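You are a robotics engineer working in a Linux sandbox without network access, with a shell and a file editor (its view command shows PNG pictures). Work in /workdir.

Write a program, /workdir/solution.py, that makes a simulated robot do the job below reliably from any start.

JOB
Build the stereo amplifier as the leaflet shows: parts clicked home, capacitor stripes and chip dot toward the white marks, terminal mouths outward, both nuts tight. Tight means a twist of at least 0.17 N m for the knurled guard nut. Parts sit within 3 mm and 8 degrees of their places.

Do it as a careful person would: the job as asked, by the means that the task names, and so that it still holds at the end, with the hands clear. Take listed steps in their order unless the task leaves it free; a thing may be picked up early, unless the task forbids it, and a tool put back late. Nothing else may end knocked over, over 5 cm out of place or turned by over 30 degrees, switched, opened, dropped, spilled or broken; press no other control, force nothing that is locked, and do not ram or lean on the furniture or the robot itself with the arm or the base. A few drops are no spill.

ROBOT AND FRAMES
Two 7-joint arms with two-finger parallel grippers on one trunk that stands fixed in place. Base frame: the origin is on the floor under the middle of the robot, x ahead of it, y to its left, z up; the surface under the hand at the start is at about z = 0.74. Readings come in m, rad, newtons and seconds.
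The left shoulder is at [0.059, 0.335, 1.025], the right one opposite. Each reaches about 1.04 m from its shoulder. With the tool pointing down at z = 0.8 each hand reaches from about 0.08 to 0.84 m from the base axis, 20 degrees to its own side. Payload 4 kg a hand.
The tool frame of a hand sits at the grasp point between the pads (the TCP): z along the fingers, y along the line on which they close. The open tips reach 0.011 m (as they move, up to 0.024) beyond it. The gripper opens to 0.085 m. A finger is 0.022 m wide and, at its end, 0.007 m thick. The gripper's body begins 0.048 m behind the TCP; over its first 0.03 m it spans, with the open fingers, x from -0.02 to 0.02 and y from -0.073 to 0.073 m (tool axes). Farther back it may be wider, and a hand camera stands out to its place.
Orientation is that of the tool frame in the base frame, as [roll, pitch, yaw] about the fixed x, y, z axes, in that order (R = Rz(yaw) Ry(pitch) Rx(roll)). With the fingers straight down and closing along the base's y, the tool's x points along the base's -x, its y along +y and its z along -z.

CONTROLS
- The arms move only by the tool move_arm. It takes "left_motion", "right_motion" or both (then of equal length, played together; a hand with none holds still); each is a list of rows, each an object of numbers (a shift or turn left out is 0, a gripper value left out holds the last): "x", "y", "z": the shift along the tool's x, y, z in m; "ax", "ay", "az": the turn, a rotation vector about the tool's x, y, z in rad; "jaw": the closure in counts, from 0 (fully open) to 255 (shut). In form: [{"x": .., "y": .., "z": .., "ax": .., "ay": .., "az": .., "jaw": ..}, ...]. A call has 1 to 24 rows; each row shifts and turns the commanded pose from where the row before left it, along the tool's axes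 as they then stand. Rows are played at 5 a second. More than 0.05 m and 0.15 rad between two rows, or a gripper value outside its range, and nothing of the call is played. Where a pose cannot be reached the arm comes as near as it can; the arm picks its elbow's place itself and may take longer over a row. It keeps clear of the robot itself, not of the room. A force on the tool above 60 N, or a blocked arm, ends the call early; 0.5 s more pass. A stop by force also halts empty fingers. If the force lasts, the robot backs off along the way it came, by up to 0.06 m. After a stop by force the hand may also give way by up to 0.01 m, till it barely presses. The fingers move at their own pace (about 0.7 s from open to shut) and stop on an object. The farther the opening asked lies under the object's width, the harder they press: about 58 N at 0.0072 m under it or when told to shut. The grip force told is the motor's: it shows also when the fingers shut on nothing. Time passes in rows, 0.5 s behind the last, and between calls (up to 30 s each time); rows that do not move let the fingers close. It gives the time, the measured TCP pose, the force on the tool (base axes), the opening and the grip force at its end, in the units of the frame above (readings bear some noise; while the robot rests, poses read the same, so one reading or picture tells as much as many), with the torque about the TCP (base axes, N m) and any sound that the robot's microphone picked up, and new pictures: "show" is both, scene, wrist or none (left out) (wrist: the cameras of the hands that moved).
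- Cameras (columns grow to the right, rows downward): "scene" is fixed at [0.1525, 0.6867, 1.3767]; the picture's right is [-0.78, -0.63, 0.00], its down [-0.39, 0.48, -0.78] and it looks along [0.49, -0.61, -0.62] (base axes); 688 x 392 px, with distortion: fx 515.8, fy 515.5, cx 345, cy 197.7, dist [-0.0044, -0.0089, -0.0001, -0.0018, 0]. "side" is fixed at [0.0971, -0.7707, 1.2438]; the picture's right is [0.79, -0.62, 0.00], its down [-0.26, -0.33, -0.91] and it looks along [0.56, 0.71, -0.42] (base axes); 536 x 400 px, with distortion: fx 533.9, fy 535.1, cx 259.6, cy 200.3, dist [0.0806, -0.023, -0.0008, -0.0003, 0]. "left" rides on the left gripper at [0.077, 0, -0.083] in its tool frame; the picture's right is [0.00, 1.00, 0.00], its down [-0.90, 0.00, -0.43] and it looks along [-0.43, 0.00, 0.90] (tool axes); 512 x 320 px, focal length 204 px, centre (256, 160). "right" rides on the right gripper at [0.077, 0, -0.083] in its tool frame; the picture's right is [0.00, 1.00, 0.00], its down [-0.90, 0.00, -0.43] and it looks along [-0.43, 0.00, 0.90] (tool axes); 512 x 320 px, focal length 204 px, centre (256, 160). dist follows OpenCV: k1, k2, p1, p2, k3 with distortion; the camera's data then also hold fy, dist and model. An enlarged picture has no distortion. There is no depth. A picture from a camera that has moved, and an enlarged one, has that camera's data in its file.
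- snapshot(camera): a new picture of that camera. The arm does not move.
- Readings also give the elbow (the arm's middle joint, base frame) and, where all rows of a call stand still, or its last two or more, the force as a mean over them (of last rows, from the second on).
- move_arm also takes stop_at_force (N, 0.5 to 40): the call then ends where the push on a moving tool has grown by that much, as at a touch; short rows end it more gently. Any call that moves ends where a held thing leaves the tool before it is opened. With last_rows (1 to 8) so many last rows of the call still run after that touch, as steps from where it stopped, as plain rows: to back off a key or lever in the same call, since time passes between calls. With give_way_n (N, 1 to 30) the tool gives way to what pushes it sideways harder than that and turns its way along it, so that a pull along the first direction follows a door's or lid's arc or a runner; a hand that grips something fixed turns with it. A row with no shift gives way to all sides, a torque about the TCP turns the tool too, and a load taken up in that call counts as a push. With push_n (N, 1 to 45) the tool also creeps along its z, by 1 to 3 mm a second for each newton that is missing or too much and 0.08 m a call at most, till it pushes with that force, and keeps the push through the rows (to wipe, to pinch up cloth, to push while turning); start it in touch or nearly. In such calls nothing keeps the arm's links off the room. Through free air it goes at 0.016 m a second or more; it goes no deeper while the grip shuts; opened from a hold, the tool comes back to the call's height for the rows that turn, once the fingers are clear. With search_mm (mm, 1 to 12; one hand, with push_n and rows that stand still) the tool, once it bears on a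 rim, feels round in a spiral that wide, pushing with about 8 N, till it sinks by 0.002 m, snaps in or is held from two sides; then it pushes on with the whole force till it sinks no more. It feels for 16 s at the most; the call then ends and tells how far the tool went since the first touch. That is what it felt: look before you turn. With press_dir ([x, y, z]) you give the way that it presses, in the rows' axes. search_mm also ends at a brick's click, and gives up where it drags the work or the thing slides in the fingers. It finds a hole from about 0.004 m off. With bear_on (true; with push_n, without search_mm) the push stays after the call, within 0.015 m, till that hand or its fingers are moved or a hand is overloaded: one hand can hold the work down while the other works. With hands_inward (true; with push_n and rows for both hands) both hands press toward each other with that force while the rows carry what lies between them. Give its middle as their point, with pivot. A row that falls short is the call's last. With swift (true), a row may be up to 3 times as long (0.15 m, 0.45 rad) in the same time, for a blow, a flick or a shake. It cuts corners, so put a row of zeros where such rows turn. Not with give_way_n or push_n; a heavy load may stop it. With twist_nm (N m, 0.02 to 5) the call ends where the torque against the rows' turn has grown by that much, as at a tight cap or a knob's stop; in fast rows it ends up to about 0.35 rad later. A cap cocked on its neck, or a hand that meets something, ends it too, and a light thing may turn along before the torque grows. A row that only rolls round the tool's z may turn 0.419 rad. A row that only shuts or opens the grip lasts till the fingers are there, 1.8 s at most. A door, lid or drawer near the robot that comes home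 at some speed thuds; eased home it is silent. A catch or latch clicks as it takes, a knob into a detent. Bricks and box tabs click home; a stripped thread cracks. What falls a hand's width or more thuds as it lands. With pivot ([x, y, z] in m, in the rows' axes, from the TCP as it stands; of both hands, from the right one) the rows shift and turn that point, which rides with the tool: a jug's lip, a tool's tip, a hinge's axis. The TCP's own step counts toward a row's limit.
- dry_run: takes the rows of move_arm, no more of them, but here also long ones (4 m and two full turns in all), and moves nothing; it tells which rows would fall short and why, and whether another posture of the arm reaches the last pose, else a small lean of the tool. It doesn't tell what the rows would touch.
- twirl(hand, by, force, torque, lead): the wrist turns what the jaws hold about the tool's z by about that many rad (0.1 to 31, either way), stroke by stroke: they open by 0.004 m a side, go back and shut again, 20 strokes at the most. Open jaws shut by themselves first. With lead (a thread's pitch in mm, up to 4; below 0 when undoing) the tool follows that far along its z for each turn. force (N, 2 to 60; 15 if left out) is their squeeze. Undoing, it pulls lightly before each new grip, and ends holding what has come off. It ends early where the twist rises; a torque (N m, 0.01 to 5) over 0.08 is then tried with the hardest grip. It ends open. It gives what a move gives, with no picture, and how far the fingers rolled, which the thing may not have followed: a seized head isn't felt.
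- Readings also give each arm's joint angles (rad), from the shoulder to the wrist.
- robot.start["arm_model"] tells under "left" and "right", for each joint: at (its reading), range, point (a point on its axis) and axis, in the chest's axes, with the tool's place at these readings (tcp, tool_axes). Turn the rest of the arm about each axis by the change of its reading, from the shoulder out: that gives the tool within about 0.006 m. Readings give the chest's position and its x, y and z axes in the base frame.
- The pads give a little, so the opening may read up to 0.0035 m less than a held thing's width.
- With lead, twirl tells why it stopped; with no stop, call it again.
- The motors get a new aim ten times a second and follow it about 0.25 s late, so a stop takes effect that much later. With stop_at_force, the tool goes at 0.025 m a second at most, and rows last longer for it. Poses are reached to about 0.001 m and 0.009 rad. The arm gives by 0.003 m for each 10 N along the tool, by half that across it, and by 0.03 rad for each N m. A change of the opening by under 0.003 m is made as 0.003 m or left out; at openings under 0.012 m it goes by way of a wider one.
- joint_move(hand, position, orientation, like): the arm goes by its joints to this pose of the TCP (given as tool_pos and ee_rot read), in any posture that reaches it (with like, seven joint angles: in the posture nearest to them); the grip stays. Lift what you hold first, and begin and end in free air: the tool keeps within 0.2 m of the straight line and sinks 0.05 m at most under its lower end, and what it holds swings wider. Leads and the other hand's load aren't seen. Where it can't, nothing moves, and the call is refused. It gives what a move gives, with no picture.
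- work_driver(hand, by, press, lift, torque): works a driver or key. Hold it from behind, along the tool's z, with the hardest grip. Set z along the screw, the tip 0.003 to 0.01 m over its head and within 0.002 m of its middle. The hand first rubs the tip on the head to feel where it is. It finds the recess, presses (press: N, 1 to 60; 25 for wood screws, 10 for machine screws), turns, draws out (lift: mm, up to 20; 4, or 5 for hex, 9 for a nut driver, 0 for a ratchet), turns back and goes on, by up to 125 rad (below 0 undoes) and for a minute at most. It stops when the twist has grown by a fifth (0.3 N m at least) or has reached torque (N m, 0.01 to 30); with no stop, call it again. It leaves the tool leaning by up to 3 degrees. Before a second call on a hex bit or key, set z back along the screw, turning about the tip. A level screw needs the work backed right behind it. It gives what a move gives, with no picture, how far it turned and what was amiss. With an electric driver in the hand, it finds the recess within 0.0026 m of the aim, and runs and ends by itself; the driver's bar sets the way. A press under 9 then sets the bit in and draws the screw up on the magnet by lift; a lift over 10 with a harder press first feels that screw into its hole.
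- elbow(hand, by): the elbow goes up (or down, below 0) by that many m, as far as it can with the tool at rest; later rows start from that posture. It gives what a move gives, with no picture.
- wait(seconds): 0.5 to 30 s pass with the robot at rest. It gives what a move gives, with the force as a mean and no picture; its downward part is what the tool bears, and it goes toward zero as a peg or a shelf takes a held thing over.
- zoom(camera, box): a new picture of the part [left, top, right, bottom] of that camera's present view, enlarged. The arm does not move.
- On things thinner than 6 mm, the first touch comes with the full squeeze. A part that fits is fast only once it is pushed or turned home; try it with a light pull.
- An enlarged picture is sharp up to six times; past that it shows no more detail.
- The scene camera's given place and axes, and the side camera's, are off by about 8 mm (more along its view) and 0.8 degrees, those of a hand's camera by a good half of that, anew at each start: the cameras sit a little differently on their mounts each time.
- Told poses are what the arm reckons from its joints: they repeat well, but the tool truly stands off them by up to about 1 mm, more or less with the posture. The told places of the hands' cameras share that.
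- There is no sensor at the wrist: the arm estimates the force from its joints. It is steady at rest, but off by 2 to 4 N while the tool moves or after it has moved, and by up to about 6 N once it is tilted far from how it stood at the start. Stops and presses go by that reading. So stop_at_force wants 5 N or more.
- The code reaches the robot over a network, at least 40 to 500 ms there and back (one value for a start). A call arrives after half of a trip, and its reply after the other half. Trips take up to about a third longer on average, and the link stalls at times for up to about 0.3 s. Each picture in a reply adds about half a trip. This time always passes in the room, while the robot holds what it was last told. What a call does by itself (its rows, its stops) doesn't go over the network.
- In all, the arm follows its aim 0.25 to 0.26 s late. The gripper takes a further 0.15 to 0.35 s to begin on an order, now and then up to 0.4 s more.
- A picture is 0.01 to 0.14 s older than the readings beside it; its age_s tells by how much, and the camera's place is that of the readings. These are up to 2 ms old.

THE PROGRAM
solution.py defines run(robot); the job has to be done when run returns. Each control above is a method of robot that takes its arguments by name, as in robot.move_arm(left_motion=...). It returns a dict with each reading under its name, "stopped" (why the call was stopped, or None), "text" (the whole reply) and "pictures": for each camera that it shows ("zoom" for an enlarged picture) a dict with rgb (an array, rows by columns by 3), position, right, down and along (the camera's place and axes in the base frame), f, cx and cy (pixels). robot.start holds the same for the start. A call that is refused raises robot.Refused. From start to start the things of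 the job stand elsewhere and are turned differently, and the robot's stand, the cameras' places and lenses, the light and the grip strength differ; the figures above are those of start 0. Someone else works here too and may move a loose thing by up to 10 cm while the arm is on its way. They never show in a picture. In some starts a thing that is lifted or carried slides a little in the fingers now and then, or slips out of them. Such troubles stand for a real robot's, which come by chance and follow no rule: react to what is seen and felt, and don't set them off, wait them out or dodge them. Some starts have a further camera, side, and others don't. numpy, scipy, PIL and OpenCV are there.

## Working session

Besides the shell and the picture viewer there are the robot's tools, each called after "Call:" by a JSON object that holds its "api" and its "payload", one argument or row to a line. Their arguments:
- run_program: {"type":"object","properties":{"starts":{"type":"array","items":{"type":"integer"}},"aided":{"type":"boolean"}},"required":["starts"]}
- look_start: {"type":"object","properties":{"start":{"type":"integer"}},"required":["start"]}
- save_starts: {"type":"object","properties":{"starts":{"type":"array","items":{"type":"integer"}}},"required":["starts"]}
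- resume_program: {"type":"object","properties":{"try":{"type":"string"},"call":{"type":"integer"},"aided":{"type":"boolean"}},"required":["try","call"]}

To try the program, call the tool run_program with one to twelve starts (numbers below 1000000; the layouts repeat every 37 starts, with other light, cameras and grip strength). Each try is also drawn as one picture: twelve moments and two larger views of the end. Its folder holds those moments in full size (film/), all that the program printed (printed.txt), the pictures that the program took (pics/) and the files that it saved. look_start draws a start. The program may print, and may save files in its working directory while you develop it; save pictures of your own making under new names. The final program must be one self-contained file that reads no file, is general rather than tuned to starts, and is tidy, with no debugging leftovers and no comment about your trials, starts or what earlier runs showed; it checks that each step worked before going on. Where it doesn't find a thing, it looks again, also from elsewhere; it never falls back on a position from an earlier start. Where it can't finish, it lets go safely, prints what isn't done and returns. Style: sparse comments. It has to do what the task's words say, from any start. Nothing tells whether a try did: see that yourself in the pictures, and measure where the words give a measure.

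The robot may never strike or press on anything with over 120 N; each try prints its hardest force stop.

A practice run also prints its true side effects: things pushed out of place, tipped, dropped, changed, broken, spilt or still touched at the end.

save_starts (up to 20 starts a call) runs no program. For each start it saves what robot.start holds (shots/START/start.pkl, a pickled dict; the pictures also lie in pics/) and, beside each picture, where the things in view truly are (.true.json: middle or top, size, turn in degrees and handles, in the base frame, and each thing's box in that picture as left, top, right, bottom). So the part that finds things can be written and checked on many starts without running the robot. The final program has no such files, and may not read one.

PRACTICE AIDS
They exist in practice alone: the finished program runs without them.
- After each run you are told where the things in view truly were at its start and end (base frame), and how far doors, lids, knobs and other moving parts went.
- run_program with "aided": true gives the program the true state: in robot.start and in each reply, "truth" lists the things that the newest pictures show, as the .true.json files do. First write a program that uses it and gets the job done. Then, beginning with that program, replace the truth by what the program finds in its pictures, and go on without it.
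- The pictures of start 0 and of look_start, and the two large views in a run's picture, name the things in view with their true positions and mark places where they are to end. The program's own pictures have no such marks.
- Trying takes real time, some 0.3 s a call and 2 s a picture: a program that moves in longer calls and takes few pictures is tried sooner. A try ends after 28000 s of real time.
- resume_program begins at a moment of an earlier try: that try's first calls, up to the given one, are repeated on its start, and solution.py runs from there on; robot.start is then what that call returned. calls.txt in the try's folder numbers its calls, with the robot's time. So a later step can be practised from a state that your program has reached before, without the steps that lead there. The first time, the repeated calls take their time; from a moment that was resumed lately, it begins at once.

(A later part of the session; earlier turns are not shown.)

Call:
{"api": "run_program", "payload": {
  "starts": [91,92,93,94,95,96,97,98,100,101,103,104]
}}

```text
start 91: the program ran to its end; ended at 1868 s after 1102 calls; force stops 0; side effects: none; picture: runs/031_start91/film.png
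truly, at the start (base frame, m): amplifier chassis middle [0.571, 0.0, 0.787], turned -90.0 degrees; spacer sleeve middle [0.581, -0.336, 0.769], turned 174.0 degrees; spacer sleeve middle [0.554, -0.294, 0.769], turned -176.0 degrees; heat sink middle [0.459, 0.245, 0.756], turned -66.0 degrees; guard plate middle [0.706, 0.0, 0.762], turned -90.0 degrees; amplifier chip middle [0.52, 0.352, 0.754], turned -151.0 degrees; relay middle [0.735, 0.321, 0.756], turned -103.0 degrees; blade fuse middle [0.454, 0.401, 0.743], turned -163.0 degrees; smoothing capacitor middle [0.739, 0.187, 0.759], turned -118.0 degrees; output choke middle [0.537, 0.184, 0.755], turned 174.0 degrees; terminal block middle [0.499, -0.22, 0.755], turned -174.0 degrees; small tone knob middle [0.405, -0.15, 0.748], turned 112.0 degrees; knurled guard nut middle [0.772, -0.257, 0.746], turned 169.0 degrees; smoothing capacitor middle [0.514, 0.227, 0.759], turned 82.0 degrees; output choke middle [0.739, 0.411, 0.747], turned 79.0 degrees; terminal block middle [0.692, -0.15, 0.755], turned -122.0 degrees
truly, at the end (base frame, m): amplifier chassis middle [0.569, -0.001, 0.787], turned -91.0 degrees; spacer sleeve middle [0.615, -0.145, 0.789], turned 173.0 degrees; spacer sleeve middle [0.618, 0.049, 0.789], turned 32.0 degrees; heat sink middle [0.616, -0.047, 0.794], turned 90.0 degrees; guard plate middle [0.616, -0.049, 0.812], turned -91.0 degrees; amplifier chip middle [0.616, -0.048, 0.776], turned -91.0 degrees; relay middle [0.568, -0.046, 0.778], turned 90.0 degrees; blade fuse middle [0.57, 0.038, 0.778], turned 89.0 degrees; smoothing capacitor middle [0.615, -0.109, 0.787], turned -91.0 degrees; output choke middle [0.569, -0.004, 0.777], turned -91.0 degrees; terminal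 block middle [0.517, -0.135, 0.779], turned -91.0 degrees; small tone knob middle [0.52, 0.029, 0.783], turned 136.0 degrees; knurled guard nut middle [0.615, -0.145, 0.821], turned 145.0 degrees; smoothing capacitor middle [0.617, 0.013, 0.787], turned -90.0 degrees; output choke middle [0.568, -0.088, 0.777], turned 179.0 degrees; terminal block middle [0.567, -0.136, 0.779], turned -90.0 degrees
doubts []

start 92: the program ran to its end; ended at 1666 s after 1028 calls; force stops 0; side effects: none; picture: runs/031_start92/film.png
truly, at the start (base frame, m): amplifier chassis middle [0.571, 0.05, 0.787], turned -90.0 degrees; spacer sleeve middle [0.703, -0.094, 0.769], turned -56.0 degrees; spacer sleeve middle [0.735, -0.285, 0.769], turned 130.0 degrees; heat sink middle [0.336, 0.374, 0.751], turned 14.0 degrees; guard plate middle [0.706, 0.05, 0.762], turned -90.0 degrees; amplifier chip middle [0.667, 0.297, 0.754], turned -10.0 degrees; relay middle [0.635, 0.321, 0.756], turned -98.0 degrees; blade fuse middle [0.524, 0.34, 0.751], turned 165.0 degrees; smoothing capacitor middle [0.355, 0.21, 0.751], turned 33.0 degrees; output choke middle [0.725, 0.342, 0.755], turned 44.0 degrees; terminal block middle [0.352, -0.076, 0.747], turned -94.0 degrees; small tone knob middle [0.547, -0.164, 0.756], turned -164.0 degrees; knurled guard nut middle [0.569, -0.279, 0.754], turned 149.0 degrees; smoothing capacitor middle [0.484, 0.301, 0.759], turned -18.0 degrees; output choke middle [0.601, 0.261, 0.755], turned -105.0 degrees; terminal block middle [0.48, -0.25, 0.755], turned -180.0 degrees
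truly, at the end (base frame, m): amplifier chassis middle [0.571, 0.05, 0.787], turned -90.0 degrees; spacer sleeve middle [0.618, 0.102, 0.789], turned 6.0 degrees; spacer sleeve middle [0.618, -0.092, 0.789], turned 99.0 degrees; heat sink middle [0.619, 0.004, 0.794], turned 90.0 degrees; guard plate middle [0.619, 0.004, 0.812], turned -90.0 degrees; amplifier chip middle [0.619, 0.004, 0.777], turned -90.0 degrees; relay middle [0.571, 0.005, 0.778], turned -90.0 degrees; blade fuse middle [0.571, 0.09, 0.778], turned 90.0 degrees; smoothing capacitor middle [0.619, 0.065, 0.787], turned -90.0 degrees; output choke middle [0.571, -0.037, 0.777], turned 0.0 degrees; terminal block middle [0.57, -0.085, 0.779], turned -90.0 degrees; small tone knob middle [0.521, 0.079, 0.783], turned -122.0 degrees; knurled guard nut middle [0.619, -0.093, 0.821], turned -139.0 degrees; smoothing capacitor middle [0.619, -0.057, 0.787], turned -89.0 degrees; output choke middle [0.571, 0.047, 0.777], turned -180.0 degrees; terminal block middle [0.521, -0.085, 0.779], turned -90.0 degrees
doubts []

start 93: the program ran to its end; ended at 2136 s after 1045 calls; force stops 0; side effects: none; picture: runs/031_start93/film.png
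truly, at the start (base frame, m): amplifier chassis middle [0.571, -0.05, 0.787], turned -90.0 degrees; spacer sleeve middle [0.41, -0.22, 0.761], turned -176.0 degrees; spacer sleeve middle [0.688, -0.438, 0.761], turned -108.0 degrees; heat sink middle [0.48, 0.334, 0.756], turned -31.0 degrees; guard plate middle [0.706, -0.05, 0.762], turned -90.0 degrees; amplifier chip middle [0.718, 0.168, 0.754], turned -82.0 degrees; relay middle [0.621, 0.207, 0.756], turned -144.0 degrees; blade fuse middle [0.47, 0.149, 0.748], turned -26.0 degrees; smoothing capacitor middle [0.717, 0.36, 0.751], turned -67.0 degrees; output choke middle [0.772, 0.286, 0.747], turned -126.0 degrees; terminal block middle [0.445, -0.169, 0.747], turned -179.0 degrees; small tone knob middle [0.781, -0.287, 0.748], turned 89.0 degrees; knurled guard nut middle [0.562, -0.286, 0.754], turned -75.0 degrees; smoothing capacitor middle [0.623, 0.335, 0.755], turned 117.0 degrees; output choke middle [0.535, 0.131, 0.755], turned -99.0 degrees; terminal block middle [0.61, -0.239, 0.755], turned -26.0 degrees
truly, at the end (base frame, m): amplifier chassis middle [0.571, -0.05, 0.787], turned -90.0 degrees; spacer sleeve middle [0.619, 0.001, 0.789], turned -139.0 degrees; spacer sleeve middle [0.618, -0.193, 0.789], turned -12.0 degrees; heat sink middle [0.619, -0.096, 0.794], turned 90.0 degrees; guard plate middle [0.619, -0.096, 0.812], turned -90.0 degrees; amplifier chip middle [0.619, -0.096, 0.777], turned -90.0 degrees; relay middle [0.571, -0.095, 0.778], turned 90.0 degrees; blade fuse middle [0.571, -0.011, 0.778], turned 90.0 degrees; smoothing capacitor middle [0.618, -0.157, 0.787], turned -89.0 degrees; output choke middle [0.571, -0.137, 0.777], turned -180.0 degrees; terminal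 block middle [0.521, -0.185, 0.779], turned -90.0 degrees; small tone knob middle [0.521, -0.021, 0.783], turned 131.0 degrees; knurled guard nut middle [0.619, -0.193, 0.821], turned -141.0 degrees; smoothing capacitor middle [0.619, -0.035, 0.787], turned -90.0 degrees; output choke middle [0.571, -0.053, 0.777], turned -90.0 degrees; terminal block middle [0.571, -0.185, 0.779], turned -90.0 degrees
doubts []

start 94: the program ran to its end; ended at 2137 s after 1229 calls; force stops 0; side effects: none; picture: runs/031_start94/film.png
truly, at the start (base frame, m): amplifier chassis middle [0.582, 0.088, 0.787], turned -90.0 degrees; spacer sleeve middle [0.556, -0.124, 0.769], turned -155.0 degrees; spacer sleeve middle [0.6, -0.132, 0.769], turned -119.0 degrees; heat sink middle [0.549, 0.297, 0.759], turned -170.0 degrees; guard plate middle [0.717, 0.088, 0.762], turned -90.0 degrees; amplifier chip middle [0.756, 0.426, 0.754], turned -78.0 degrees; relay middle [0.425, 0.172, 0.748], turned -158.0 degrees; blade fuse middle [0.582, 0.422, 0.751], turned -113.0 degrees; smoothing capacitor middle [0.716, 0.27, 0.759], turned -99.0 degrees; output choke middle [0.839, 0.355, 0.747], turned -134.0 degrees; terminal block middle [0.455, 0.015, 0.747], turned -131.0 degrees; small tone knob middle [0.44, -0.029, 0.748], turned 27.0 degrees; knurled guard nut middle [0.531, -0.23, 0.754], turned 162.0 degrees; smoothing capacitor middle [0.635, 0.352, 0.759], turned -58.0 degrees; output choke middle [0.433, 0.46, 0.747], turned 61.0 degrees; terminal block middle [0.829, -0.292, 0.747], turned 142.0 degrees
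truly, at the end (base frame, m): amplifier chassis middle [0.583, 0.088, 0.787], turned -90.0 degrees; spacer sleeve middle [0.632, -0.055, 0.789], turned -62.0 degrees; spacer sleeve middle [0.631, 0.139, 0.789], turned -124.0 degrees; heat sink middle [0.631, 0.042, 0.794], turned -90.0 degrees; guard plate middle [0.632, 0.041, 0.812], turned -90.0 degrees; amplifier chip middle [0.632, 0.042, 0.777], turned -90.0 degrees; relay middle [0.584, 0.043, 0.778], turned -90.0 degrees; blade fuse middle [0.583, 0.127, 0.778], turned 89.0 degrees; smoothing capacitor middle [0.631, 0.103, 0.787], turned -90.0 degrees; output choke middle [0.583, 0.085, 0.777], turned -180.0 degrees; terminal block middle [0.584, -0.047, 0.779], turned -90.0 degrees; small tone knob middle [0.533, 0.116, 0.783], turned 168.0 degrees; knurled guard nut middle [0.632, -0.055, 0.821], turned -120.0 degrees; smoothing capacitor middle [0.632, -0.019, 0.787], turned -90.0 degrees; output choke middle [0.584, 0.001, 0.777], turned 0.0 degrees; terminal block middle [0.534, -0.048, 0.779], turned -89.0 degrees
doubts []

start 95: the program ran to its end; ended at 4607 s after 2797 calls; force stops 0; side effects: none; picture: runs/031_start95/film.png
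truly, at the start (base frame, m): amplifier chassis middle [0.571, 0.1, 0.787], turned -90.0 degrees; spacer sleeve middle [0.448, -0.315, 0.761], turned -174.0 degrees; spacer sleeve middle [0.655, -0.161, 0.769], turned -108.0 degrees; heat sink middle [0.458, 0.488, 0.751], turned -126.0 degrees; guard plate middle [0.706, 0.1, 0.762], turned -90.0 degrees; amplifier chip middle [0.604, 0.387, 0.754], turned -57.0 degrees; relay middle [0.603, 0.483, 0.751], turned 112.0 degrees; blade fuse middle [0.453, 0.15, 0.743], turned -169.0 degrees; smoothing capacitor middle [0.718, 0.291, 0.759], turned -14.0 degrees; output choke middle [0.632, 0.323, 0.755], turned 76.0 degrees; terminal block middle [0.628, -0.292, 0.749], turned -112.0 degrees; small tone knob middle [0.596, -0.093, 0.756], turned -89.0 degrees; knurled guard nut middle [0.374, -0.066, 0.746], turned 20.0 degrees; smoothing capacitor middle [0.67, 0.522, 0.751], turned -153.0 degrees; output choke middle [0.67, 0.318, 0.755], turned -148.0 degrees; terminal block middle [0.716, -0.036, 0.755], turned -53.0 degrees
truly, at the end (base frame, m): amplifier chassis middle [0.571, 0.1, 0.787], turned -90.0 degrees; spacer sleeve middle [0.619, -0.043, 0.789], turned -88.0 degrees; spacer sleeve middle [0.619, 0.151, 0.789], turned -8.0 degrees; heat sink middle [0.619, 0.054, 0.794], turned -90.0 degrees; guard plate middle [0.619, 0.054, 0.812], turned -90.0 degrees; amplifier chip middle [0.619, 0.054, 0.777], turned -90.0 degrees; relay middle [0.571, 0.055, 0.778], turned 90.0 degrees; blade fuse middle [0.571, 0.139, 0.778], turned 90.0 degrees; smoothing capacitor middle [0.619, 0.115, 0.787], turned -90.0 degrees; output choke middle [0.571, 0.097, 0.777], turned 0.0 degrees; terminal block middle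 [0.521, -0.035, 0.779], turned -90.0 degrees; small tone knob middle [0.521, 0.129, 0.783], turned -99.0 degrees; knurled guard nut middle [0.619, -0.043, 0.821], turned 86.0 degrees; smoothing capacitor middle [0.619, -0.007, 0.787], turned -90.0 degrees; output choke middle [0.571, 0.013, 0.777], turned -180.0 degrees; terminal block middle [0.571, -0.035, 0.779], turned -90.0 degrees
doubts []

start 96: the program ran to its end; ended at 2112 s after 1292 calls; force stops 0; side effects: none; picture: runs/031_start96/film.png
truly, at the start (base frame, m): amplifier chassis middle [0.621, 0.15, 0.787], turned -90.0 degrees; spacer sleeve middle [0.579, -0.189, 0.769], turned -113.0 degrees; spacer sleeve middle [0.553, -0.035, 0.769], turned 31.0 degrees; heat sink middle [0.52, 0.392, 0.758], turned 129.0 degrees; guard plate middle [0.756, 0.15, 0.762], turned -90.0 degrees; amplifier chip middle [0.401, 0.272, 0.746], turned -41.0 degrees; relay middle [0.671, 0.333, 0.756], turned 3.0 degrees; blade fuse middle [0.578, 0.433, 0.751], turned -64.0 degrees; smoothing capacitor middle [0.589, 0.503, 0.759], turned -66.0 degrees; output choke middle [0.654, 0.385, 0.755], turned 168.0 degrees; terminal block middle [0.579, -0.098, 0.755], turned 149.0 degrees; small tone knob middle [0.928, -0.094, 0.748], turned 28.0 degrees; knurled guard nut middle [0.529, -0.13, 0.754], turned -86.0 degrees; smoothing capacitor middle [0.618, 0.336, 0.759], turned -69.0 degrees; output choke middle [0.791, 0.374, 0.755], turned 118.0 degrees; terminal block middle [0.66, -0.251, 0.747], turned -151.0 degrees
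truly, at the end (base frame, m): amplifier chassis middle [0.621, 0.15, 0.787], turned -90.0 degrees; spacer sleeve middle [0.669, 0.007, 0.789], turned -171.0 degrees; spacer sleeve middle [0.67, 0.201, 0.789], turned -177.0 degrees; heat sink middle [0.67, 0.103, 0.794], turned -90.0 degrees; guard plate middle [0.669, 0.104, 0.812], turned -90.0 degrees; amplifier chip middle [0.669, 0.104, 0.777], turned -89.0 degrees; relay middle [0.621, 0.105, 0.778], turned -90.0 degrees; blade fuse middle [0.621, 0.188, 0.778], turned 90.0 degrees; smoothing capacitor middle [0.669, 0.043, 0.787], turned -91.0 degrees; output choke middle [0.621, 0.147, 0.777], turned 90.0 degrees; terminal block middle [0.621, 0.015, 0.779], turned -90.0 degrees; small tone knob middle [0.571, 0.129, 0.783], turned -19.0 degrees; knurled guard nut middle [0.669, 0.007, 0.821], turned -33.0 degrees; smoothing capacitor middle [0.669, 0.165, 0.787], turned -90.0 degrees; output choke middle [0.621, 0.063, 0.777], turned 0.0 degrees; terminal block middle [0.571, 0.015, 0.779], turned -90.0 degrees
doubts []

start 97: the program ran to its end; ended at 2185 s after 1116 calls; force stops 0; side effects: none; picture: runs/031_start97/film.png
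truly, at the start (base frame, m): amplifier chassis middle [0.571, -0.05, 0.787], turned -90.0 degrees; spacer sleeve middle [0.742, -0.192, 0.769], turned 178.0 degrees; spacer sleeve middle [0.582, -0.46, 0.761], turned -115.0 degrees; heat sink middle [0.469, 0.316, 0.758], turned 116.0 degrees; guard plate middle [0.706, -0.05, 0.762], turned -90.0 degrees; amplifier chip middle [0.446, 0.126, 0.746], turned 125.0 degrees; relay middle [0.599, 0.402, 0.748], turned -2.0 degrees; blade fuse middle [0.659, 0.155, 0.751], turned -42.0 degrees; smoothing capacitor middle [0.814, 0.212, 0.751], turned -146.0 degrees; output choke middle [0.736, 0.137, 0.755], turned 140.0 degrees; terminal block middle [0.477, -0.26, 0.755], turned 174.0 degrees; small tone knob middle [0.665, -0.359, 0.756], turned -143.0 degrees; knurled guard nut middle [0.72, -0.342, 0.754], turned 3.0 degrees; smoothing capacitor middle [0.555, 0.2, 0.759], turned 42.0 degrees; output choke middle [0.561, 0.25, 0.755], turned 149.0 degrees; terminal block middle [0.552, -0.397, 0.755], turned 11.0 degrees
truly, at the end (base frame, m): amplifier chassis middle [0.571, -0.05, 0.787], turned -90.0 degrees; spacer sleeve middle [0.619, 0.001, 0.789], turned 149.0 degrees; spacer sleeve middle [0.619, -0.194, 0.789], turned 24.0 degrees; heat sink middle [0.618, -0.096, 0.794], turned -90.0 degrees; guard plate middle [0.618, -0.096, 0.812], turned -90.0 degrees; amplifier chip middle [0.618, -0.096, 0.776], turned -90.0 degrees; relay middle [0.57, -0.095, 0.778], turned -90.0 degrees; blade fuse middle [0.571, -0.011, 0.778], turned 91.0 degrees; smoothing capacitor middle [0.618, -0.157, 0.787], turned -90.0 degrees; output choke middle [0.571, -0.053, 0.777], turned 90.0 degrees; terminal block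 middle [0.57, -0.185, 0.779], turned -90.0 degrees; small tone knob middle [0.521, -0.071, 0.783], turned -14.0 degrees; knurled guard nut middle [0.618, -0.193, 0.821], turned 175.0 degrees; smoothing capacitor middle [0.619, -0.035, 0.787], turned -90.0 degrees; output choke middle [0.57, -0.137, 0.777], turned 180.0 degrees; terminal block middle [0.52, -0.185, 0.779], turned -91.0 degrees
doubts []

start 98: the program ran to its end; ended at 2334 s after 1088 calls; force stops 0; side effects: none; picture: runs/031_start98/film.png
truly, at the start (base frame, m): amplifier chassis middle [0.621, 0.0, 0.787], turned -90.0 degrees; spacer sleeve middle [0.499, -0.057, 0.761], turned -88.0 degrees; spacer sleeve middle [0.838, -0.327, 0.761], turned 55.0 degrees; heat sink middle [0.477, 0.199, 0.751], turned 31.0 degrees; guard plate middle [0.756, 0.0, 0.762], turned -90.0 degrees; amplifier chip middle [0.512, 0.414, 0.746], turned -168.0 degrees; relay middle [0.497, 0.072, 0.748], turned -28.0 degrees; blade fuse middle [0.766, 0.282, 0.751], turned 42.0 degrees; smoothing capacitor middle [0.444, 0.416, 0.751], turned 15.0 degrees; output choke middle [0.65, 0.44, 0.747], turned 131.0 degrees; terminal block middle [0.699, -0.295, 0.755], turned -168.0 degrees; small tone knob middle [0.768, -0.358, 0.756], turned 75.0 degrees; knurled guard nut middle [0.616, -0.431, 0.746], turned -85.0 degrees; smoothing capacitor middle [0.628, 0.218, 0.759], turned 133.0 degrees; output choke middle [0.559, 0.198, 0.755], turned 150.0 degrees; terminal block middle [0.819, -0.442, 0.747], turned 73.0 degrees
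truly, at the end (base frame, m): amplifier chassis middle [0.621, 0.0, 0.787], turned -90.0 degrees; spacer sleeve middle [0.669, 0.052, 0.789], turned -23.0 degrees; spacer sleeve middle [0.669, -0.143, 0.789], turned 158.0 degrees; heat sink middle [0.669, -0.045, 0.794], turned 90.0 degrees; guard plate middle [0.669, -0.046, 0.812], turned -90.0 degrees; amplifier chip middle [0.669, -0.046, 0.777], turned -90.0 degrees; relay middle [0.621, -0.045, 0.778], turned -90.0 degrees; blade fuse middle [0.621, 0.039, 0.778], turned 91.0 degrees; smoothing capacitor middle [0.669, -0.107, 0.787], turned -90.0 degrees; output choke middle [0.621, -0.087, 0.777], turned 0.0 degrees; terminal block middle [0.621, -0.135, 0.779], turned -90.0 degrees; small tone knob middle [0.571, -0.021, 0.783], turned 175.0 degrees; knurled guard nut middle [0.669, -0.143, 0.821], turned -4.0 degrees; smoothing capacitor middle [0.669, 0.015, 0.787], turned -90.0 degrees; output choke middle [0.621, -0.003, 0.777], turned 0.0 degrees; terminal block middle [0.571, -0.135, 0.779], turned -89.0 degrees
doubts []

start 100: the program ran to its end; ended at 2422 s after 1125 calls; force stops 0; side effects: none; picture: runs/031_start100/film.png
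truly, at the start (base frame, m): amplifier chassis middle [0.621, 0.0, 0.787], turned -90.0 degrees; spacer sleeve middle [0.763, -0.335, 0.769], turned -146.0 degrees; spacer sleeve middle [0.841, -0.337, 0.761], turned -16.0 degrees; heat sink middle [0.506, 0.193, 0.756], turned -6.0 degrees; guard plate middle [0.756, 0.0, 0.762], turned -90.0 degrees; amplifier chip middle [0.481, 0.375, 0.746], turned -153.0 degrees; relay middle [0.695, 0.313, 0.756], turned 33.0 degrees; blade fuse middle [0.498, 0.253, 0.743], turned 104.0 degrees; smoothing capacitor middle [0.649, 0.377, 0.757], turned 116.0 degrees; output choke middle [0.604, 0.254, 0.755], turned 8.0 degrees; terminal block middle [0.636, -0.387, 0.749], turned -62.0 degrees; small tone knob middle [0.611, -0.253, 0.756], turned -5.0 degrees; knurled guard nut middle [0.554, -0.19, 0.754], turned -88.0 degrees; smoothing capacitor middle [0.507, 0.095, 0.753], turned -177.0 degrees; output choke middle [0.705, 0.405, 0.747], turned -38.0 degrees; terminal block middle [0.703, -0.449, 0.747], turned 36.0 degrees
truly, at the end (base frame, m): amplifier chassis middle [0.621, 0.0, 0.787], turned -90.0 degrees; spacer sleeve middle [0.669, 0.051, 0.789], turned -95.0 degrees; spacer sleeve middle [0.67, -0.143, 0.789], turned 69.0 degrees; heat sink middle [0.669, -0.045, 0.794], turned 90.0 degrees; guard plate middle [0.669, -0.046, 0.812], turned -90.0 degrees; amplifier chip middle [0.669, -0.046, 0.777], turned -90.0 degrees; relay middle [0.621, -0.045, 0.778], turned -90.0 degrees; blade fuse middle [0.621, 0.039, 0.778], turned 90.0 degrees; smoothing capacitor middle [0.669, -0.107, 0.787], turned -90.0 degrees; output choke middle [0.621, -0.003, 0.777], turned -180.0 degrees; terminal block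 middle [0.621, -0.135, 0.779], turned -91.0 degrees; small tone knob middle [0.571, 0.029, 0.783], turned 80.0 degrees; knurled guard nut middle [0.669, -0.143, 0.821], turned -61.0 degrees; smoothing capacitor middle [0.669, 0.015, 0.787], turned -90.0 degrees; output choke middle [0.621, -0.087, 0.777], turned 0.0 degrees; terminal block middle [0.571, -0.135, 0.779], turned -90.0 degrees
doubts []

start 101: the program ran to its end; ended at 2211 s after 1153 calls; force stops 0; side effects: none; picture: runs/031_start101/film.png
truly, at the start (base frame, m): amplifier chassis middle [0.571, 0.05, 0.787], turned -90.0 degrees; spacer sleeve middle [0.545, -0.183, 0.769], turned -37.0 degrees; spacer sleeve middle [0.768, -0.199, 0.746], turned 94.0 degrees; heat sink middle [0.523, 0.331, 0.759], turned 125.0 degrees; guard plate middle [0.706, 0.05, 0.762], turned -90.0 degrees; amplifier chip middle [0.569, 0.249, 0.754], turned -125.0 degrees; relay middle [0.437, 0.106, 0.748], turned 162.0 degrees; blade fuse middle [0.606, 0.281, 0.751], turned 18.0 degrees; smoothing capacitor middle [0.636, 0.394, 0.759], turned -121.0 degrees; output choke middle [0.561, 0.495, 0.747], turned 105.0 degrees; terminal block middle [0.761, -0.314, 0.749], turned -26.0 degrees; small tone knob middle [0.757, -0.218, 0.752], turned 125.0 degrees; knurled guard nut middle [0.62, -0.186, 0.754], turned 69.0 degrees; smoothing capacitor middle [0.739, 0.27, 0.759], turned 65.0 degrees; output choke middle [0.611, 0.334, 0.755], turned 4.0 degrees; terminal block middle [0.502, -0.199, 0.755], turned -77.0 degrees
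truly, at the end (base frame, m): amplifier chassis middle [0.57, 0.05, 0.787], turned -90.0 degrees; spacer sleeve middle [0.619, 0.101, 0.789], turned -37.0 degrees; spacer sleeve middle [0.618, -0.093, 0.789], turned 145.0 degrees; heat sink middle [0.617, 0.004, 0.794], turned -90.0 degrees; guard plate middle [0.617, 0.003, 0.812], turned -90.0 degrees; amplifier chip middle [0.618, 0.004, 0.777], turned -91.0 degrees; relay middle [0.57, 0.005, 0.778], turned -90.0 degrees; blade fuse middle [0.57, 0.089, 0.778], turned 90.0 degrees; smoothing capacitor middle [0.618, -0.057, 0.787], turned -91.0 degrees; output choke middle [0.57, -0.037, 0.777], turned -90.0 degrees; terminal block middle [0.519, -0.085, 0.779], turned -90.0 degrees; small tone knob middle [0.52, 0.079, 0.783], turned 67.0 degrees; knurled guard nut middle [0.617, -0.093, 0.821], turned -2.0 degrees; smoothing capacitor middle [0.618, 0.065, 0.787], turned -91.0 degrees; output choke middle [0.57, 0.047, 0.777], turned 90.0 degrees; terminal block middle [0.569, -0.085, 0.779], turned -90.0 degrees
doubts []

start 103: the program ran to its end; ended at 2033 s after 1134 calls; force stops 0; side effects: none; picture: runs/031_start103/film.png
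truly, at the start (base frame, m): amplifier chassis middle [0.621, -0.05, 0.787], turned -90.0 degrees; spacer sleeve middle [0.718, -0.363, 0.769], turned 29.0 degrees; spacer sleeve middle [0.863, -0.312, 0.761], turned -25.0 degrees; heat sink middle [0.767, 0.284, 0.759], turned 59.0 degrees; guard plate middle [0.756, -0.05, 0.762], turned -90.0 degrees; amplifier chip middle [0.542, 0.149, 0.754], turned 37.0 degrees; relay middle [0.688, 0.385, 0.748], turned 104.0 degrees; blade fuse middle [0.832, 0.211, 0.743], turned 2.0 degrees; smoothing capacitor middle [0.767, 0.15, 0.759], turned 96.0 degrees; output choke middle [0.765, 0.226, 0.755], turned 77.0 degrees; terminal block middle [0.592, -0.253, 0.755], turned -180.0 degrees; small tone knob middle [0.535, -0.292, 0.756], turned 173.0 degrees; knurled guard nut middle [0.471, -0.099, 0.746], turned 109.0 degrees; smoothing capacitor middle [0.481, 0.339, 0.751], turned 113.0 degrees; output choke middle [0.703, 0.169, 0.755], turned 145.0 degrees; terminal block middle [0.678, -0.355, 0.755], turned 118.0 degrees
truly, at the end (base frame, m): amplifier chassis middle [0.621, -0.05, 0.787], turned -90.0 degrees; spacer sleeve middle [0.669, 0.001, 0.789], turned 93.0 degrees; spacer sleeve middle [0.669, -0.193, 0.789], turned -55.0 degrees; heat sink middle [0.668, -0.096, 0.794], turned 90.0 degrees; guard plate middle [0.668, -0.096, 0.812], turned -90.0 degrees; amplifier chip middle [0.669, -0.096, 0.777], turned -90.0 degrees; relay middle [0.621, -0.095, 0.778], turned -90.0 degrees; blade fuse middle [0.621, -0.011, 0.778], turned 90.0 degrees; smoothing capacitor middle [0.669, -0.035, 0.787], turned -90.0 degrees; output choke middle [0.621, -0.137, 0.777], turned 90.0 degrees; terminal block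 middle [0.621, -0.185, 0.779], turned -90.0 degrees; small tone knob middle [0.571, -0.071, 0.783], turned -112.0 degrees; knurled guard nut middle [0.669, -0.193, 0.821], turned 161.0 degrees; smoothing capacitor middle [0.669, -0.157, 0.787], turned -90.0 degrees; output choke middle [0.621, -0.053, 0.777], turned -90.0 degrees; terminal block middle [0.571, -0.185, 0.779], turned -90.0 degrees
doubts []

start 104: the program ran to its end; ended at 2487 s after 1301 calls; force stops 0; side effects: none; picture: runs/031_start104/film.png
truly, at the start (base frame, m): amplifier chassis middle [0.571, 0.1, 0.787], turned -90.0 degrees; spacer sleeve middle [0.611, -0.203, 0.769], turned 60.0 degrees; spacer sleeve middle [0.439, 0.038, 0.761], turned -27.0 degrees; heat sink middle [0.514, 0.528, 0.751], turned -173.0 degrees; guard plate middle [0.706, 0.1, 0.762], turned -90.0 degrees; amplifier chip middle [0.608, 0.313, 0.754], turned -75.0 degrees; relay middle [0.713, 0.269, 0.756], turned 140.0 degrees; blade fuse middle [0.723, 0.404, 0.751], turned 24.0 degrees; smoothing capacitor middle [0.456, 0.236, 0.753], turned -168.0 degrees; output choke middle [0.618, 0.39, 0.755], turned -5.0 degrees; terminal block middle [0.565, -0.318, 0.747], turned -98.0 degrees; small tone knob middle [0.763, -0.303, 0.748], turned -74.0 degrees; knurled guard nut middle [0.572, -0.369, 0.746], turned 147.0 degrees; smoothing capacitor middle [0.453, 0.321, 0.751], turned 171.0 degrees; output choke middle [0.814, 0.384, 0.747], turned -67.0 degrees; terminal block middle [0.48, -0.181, 0.755], turned -168.0 degrees
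truly, at the end (base frame, m): amplifier chassis middle [0.571, 0.1, 0.787], turned -90.0 degrees; spacer sleeve middle [0.62, -0.043, 0.789], turned -97.0 degrees; spacer sleeve middle [0.619, 0.151, 0.789], turned -159.0 degrees; heat sink middle [0.62, 0.054, 0.794], turned -90.0 degrees; guard plate middle [0.62, 0.054, 0.812], turned -90.0 degrees; amplifier chip middle [0.619, 0.054, 0.777], turned -90.0 degrees; relay middle [0.571, 0.055, 0.778], turned -90.0 degrees; blade fuse middle [0.571, 0.138, 0.778], turned 90.0 degrees; smoothing capacitor middle [0.619, 0.115, 0.787], turned -89.0 degrees; output choke middle [0.571, 0.097, 0.777], turned -90.0 degrees; terminal block middle [0.521, -0.035, 0.779], turned -90.0 degrees; small tone knob middle [0.521, 0.079, 0.783], turned 9.0 degrees; knurled guard nut middle [0.619, -0.043, 0.821], turned 176.0 degrees; smoothing capacitor middle [0.619, -0.007, 0.787], turned -90.0 degrees; output choke middle [0.571, 0.013, 0.777], turned -180.0 degrees; terminal block middle [0.571, -0.035, 0.779], turned -90.0 degrees
doubts []
```

```bash
cd /workdir; for d in runs/031_start*; do echo "== $d snaps $(grep -c 'HEARD.*snap' $d/log.txt) pops $(grep -c 'HEARD.*pop' $d/log.txt) thuds $(grep -c 'HEARD.*thud' $d/log.txt)"; grep "TROUBLE" $d/log.txt | sed 's/\[[^]]*\]//g' | sort | uniq -c | cut -c1-110; done; grep "CKPT" runs/031_start95/log.txt | awk '{printf "%s:%d ", $3, $5}'
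```

```text
== runs/031_start100 snaps 12 pops 0 thuds 0
== runs/031_start101 snaps 12 pops 0 thuds 0
      1  TROUBLE Gone the fingers didn't close on the choke as they should 
      1  TROUBLE Gone the sleeve has been drawn out 
      1  TROUBLE OutOfReach the right hand finds no way 
== runs/031_start103 snaps 12 pops 0 thuds 0
      2  TROUBLE Gone the fingers didn't close on the fuse as they should 
== runs/031_start104 snaps 12 pops 0 thuds 0
      2  TROUBLE Blocked the fingers met something beside the tone knob 
      2  TROUBLE Gone the capacitor seems to lie another way round 
== runs/031_start91 snaps 12 pops 0 thuds 0
== runs/031_start92 snaps 12 pops 0 thuds 0
      1  TROUBLE Gone the capacitor isn't where it was 
== runs/031_start93 snaps 12 pops 0 thuds 0
== runs/031_start94 snaps 12 pops 0 thuds 1
      1  TROUBLE Gone the part slipped out 
== runs/031_start95 snaps 12 pops 0 thuds 1
      1  TROUBLE Gone the fingers can't get at the capacitor 
      4  TROUBLE Gone the part slipped out 
== runs/031_start96 snaps 12 pops 0 thuds 0
      1  TROUBLE Gone the fingers didn't close on the terminal as they should 
      1  TROUBLE Trouble the terminal sits askew 
== runs/031_start97 snaps 12 pops 0 thuds 0
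      2  TROUBLE Gone the part slipped out 
== runs/031_start98 snaps 12 pops 0 thuds 0
p0:370 p1:412 p2:529 p3:575 p4:1193 p5:1309 p6:1372 p7:1415 p8:1573 p9:3552 p10:3630 p11:3687 p12:3740 p13:3783 p14:4085 p15:4353 p16:4423 p17:4477 p18:4599 
```

```bash
cd /workdir; ls; wc -l src/*.py dev/final.py
```

```text
dev
pics
runs
shots
solution.py
src
src_027
start0
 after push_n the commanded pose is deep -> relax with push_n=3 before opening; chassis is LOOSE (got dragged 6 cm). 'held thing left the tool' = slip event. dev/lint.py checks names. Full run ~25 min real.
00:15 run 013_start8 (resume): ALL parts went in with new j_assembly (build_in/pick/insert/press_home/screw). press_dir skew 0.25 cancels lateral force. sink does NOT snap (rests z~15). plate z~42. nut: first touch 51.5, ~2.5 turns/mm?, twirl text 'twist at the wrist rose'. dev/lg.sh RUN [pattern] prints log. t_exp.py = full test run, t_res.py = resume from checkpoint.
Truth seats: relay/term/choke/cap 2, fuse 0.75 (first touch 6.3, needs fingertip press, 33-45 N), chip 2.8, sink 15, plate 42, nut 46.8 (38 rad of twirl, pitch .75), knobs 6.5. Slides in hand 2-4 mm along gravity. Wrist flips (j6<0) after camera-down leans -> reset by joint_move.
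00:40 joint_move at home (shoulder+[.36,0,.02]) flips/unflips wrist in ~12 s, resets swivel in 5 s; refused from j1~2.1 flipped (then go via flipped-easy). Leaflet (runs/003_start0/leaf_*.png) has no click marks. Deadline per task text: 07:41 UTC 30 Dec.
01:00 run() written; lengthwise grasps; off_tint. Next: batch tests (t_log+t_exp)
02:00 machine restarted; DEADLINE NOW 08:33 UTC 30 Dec
   204 src/a_geometry.py
   301 src/b_shapes.py
   186 src/c_fit.py
   107 src/d_bench.py
   333 src/e_arm.py
   156 src/f_survey.py
   182 src/g_recognise.py
   346 src/h_workshop.py
   154 src/i_grasps.py
   474 src/j_assembly.py
  2396 dev/final.py
  4839 total
```

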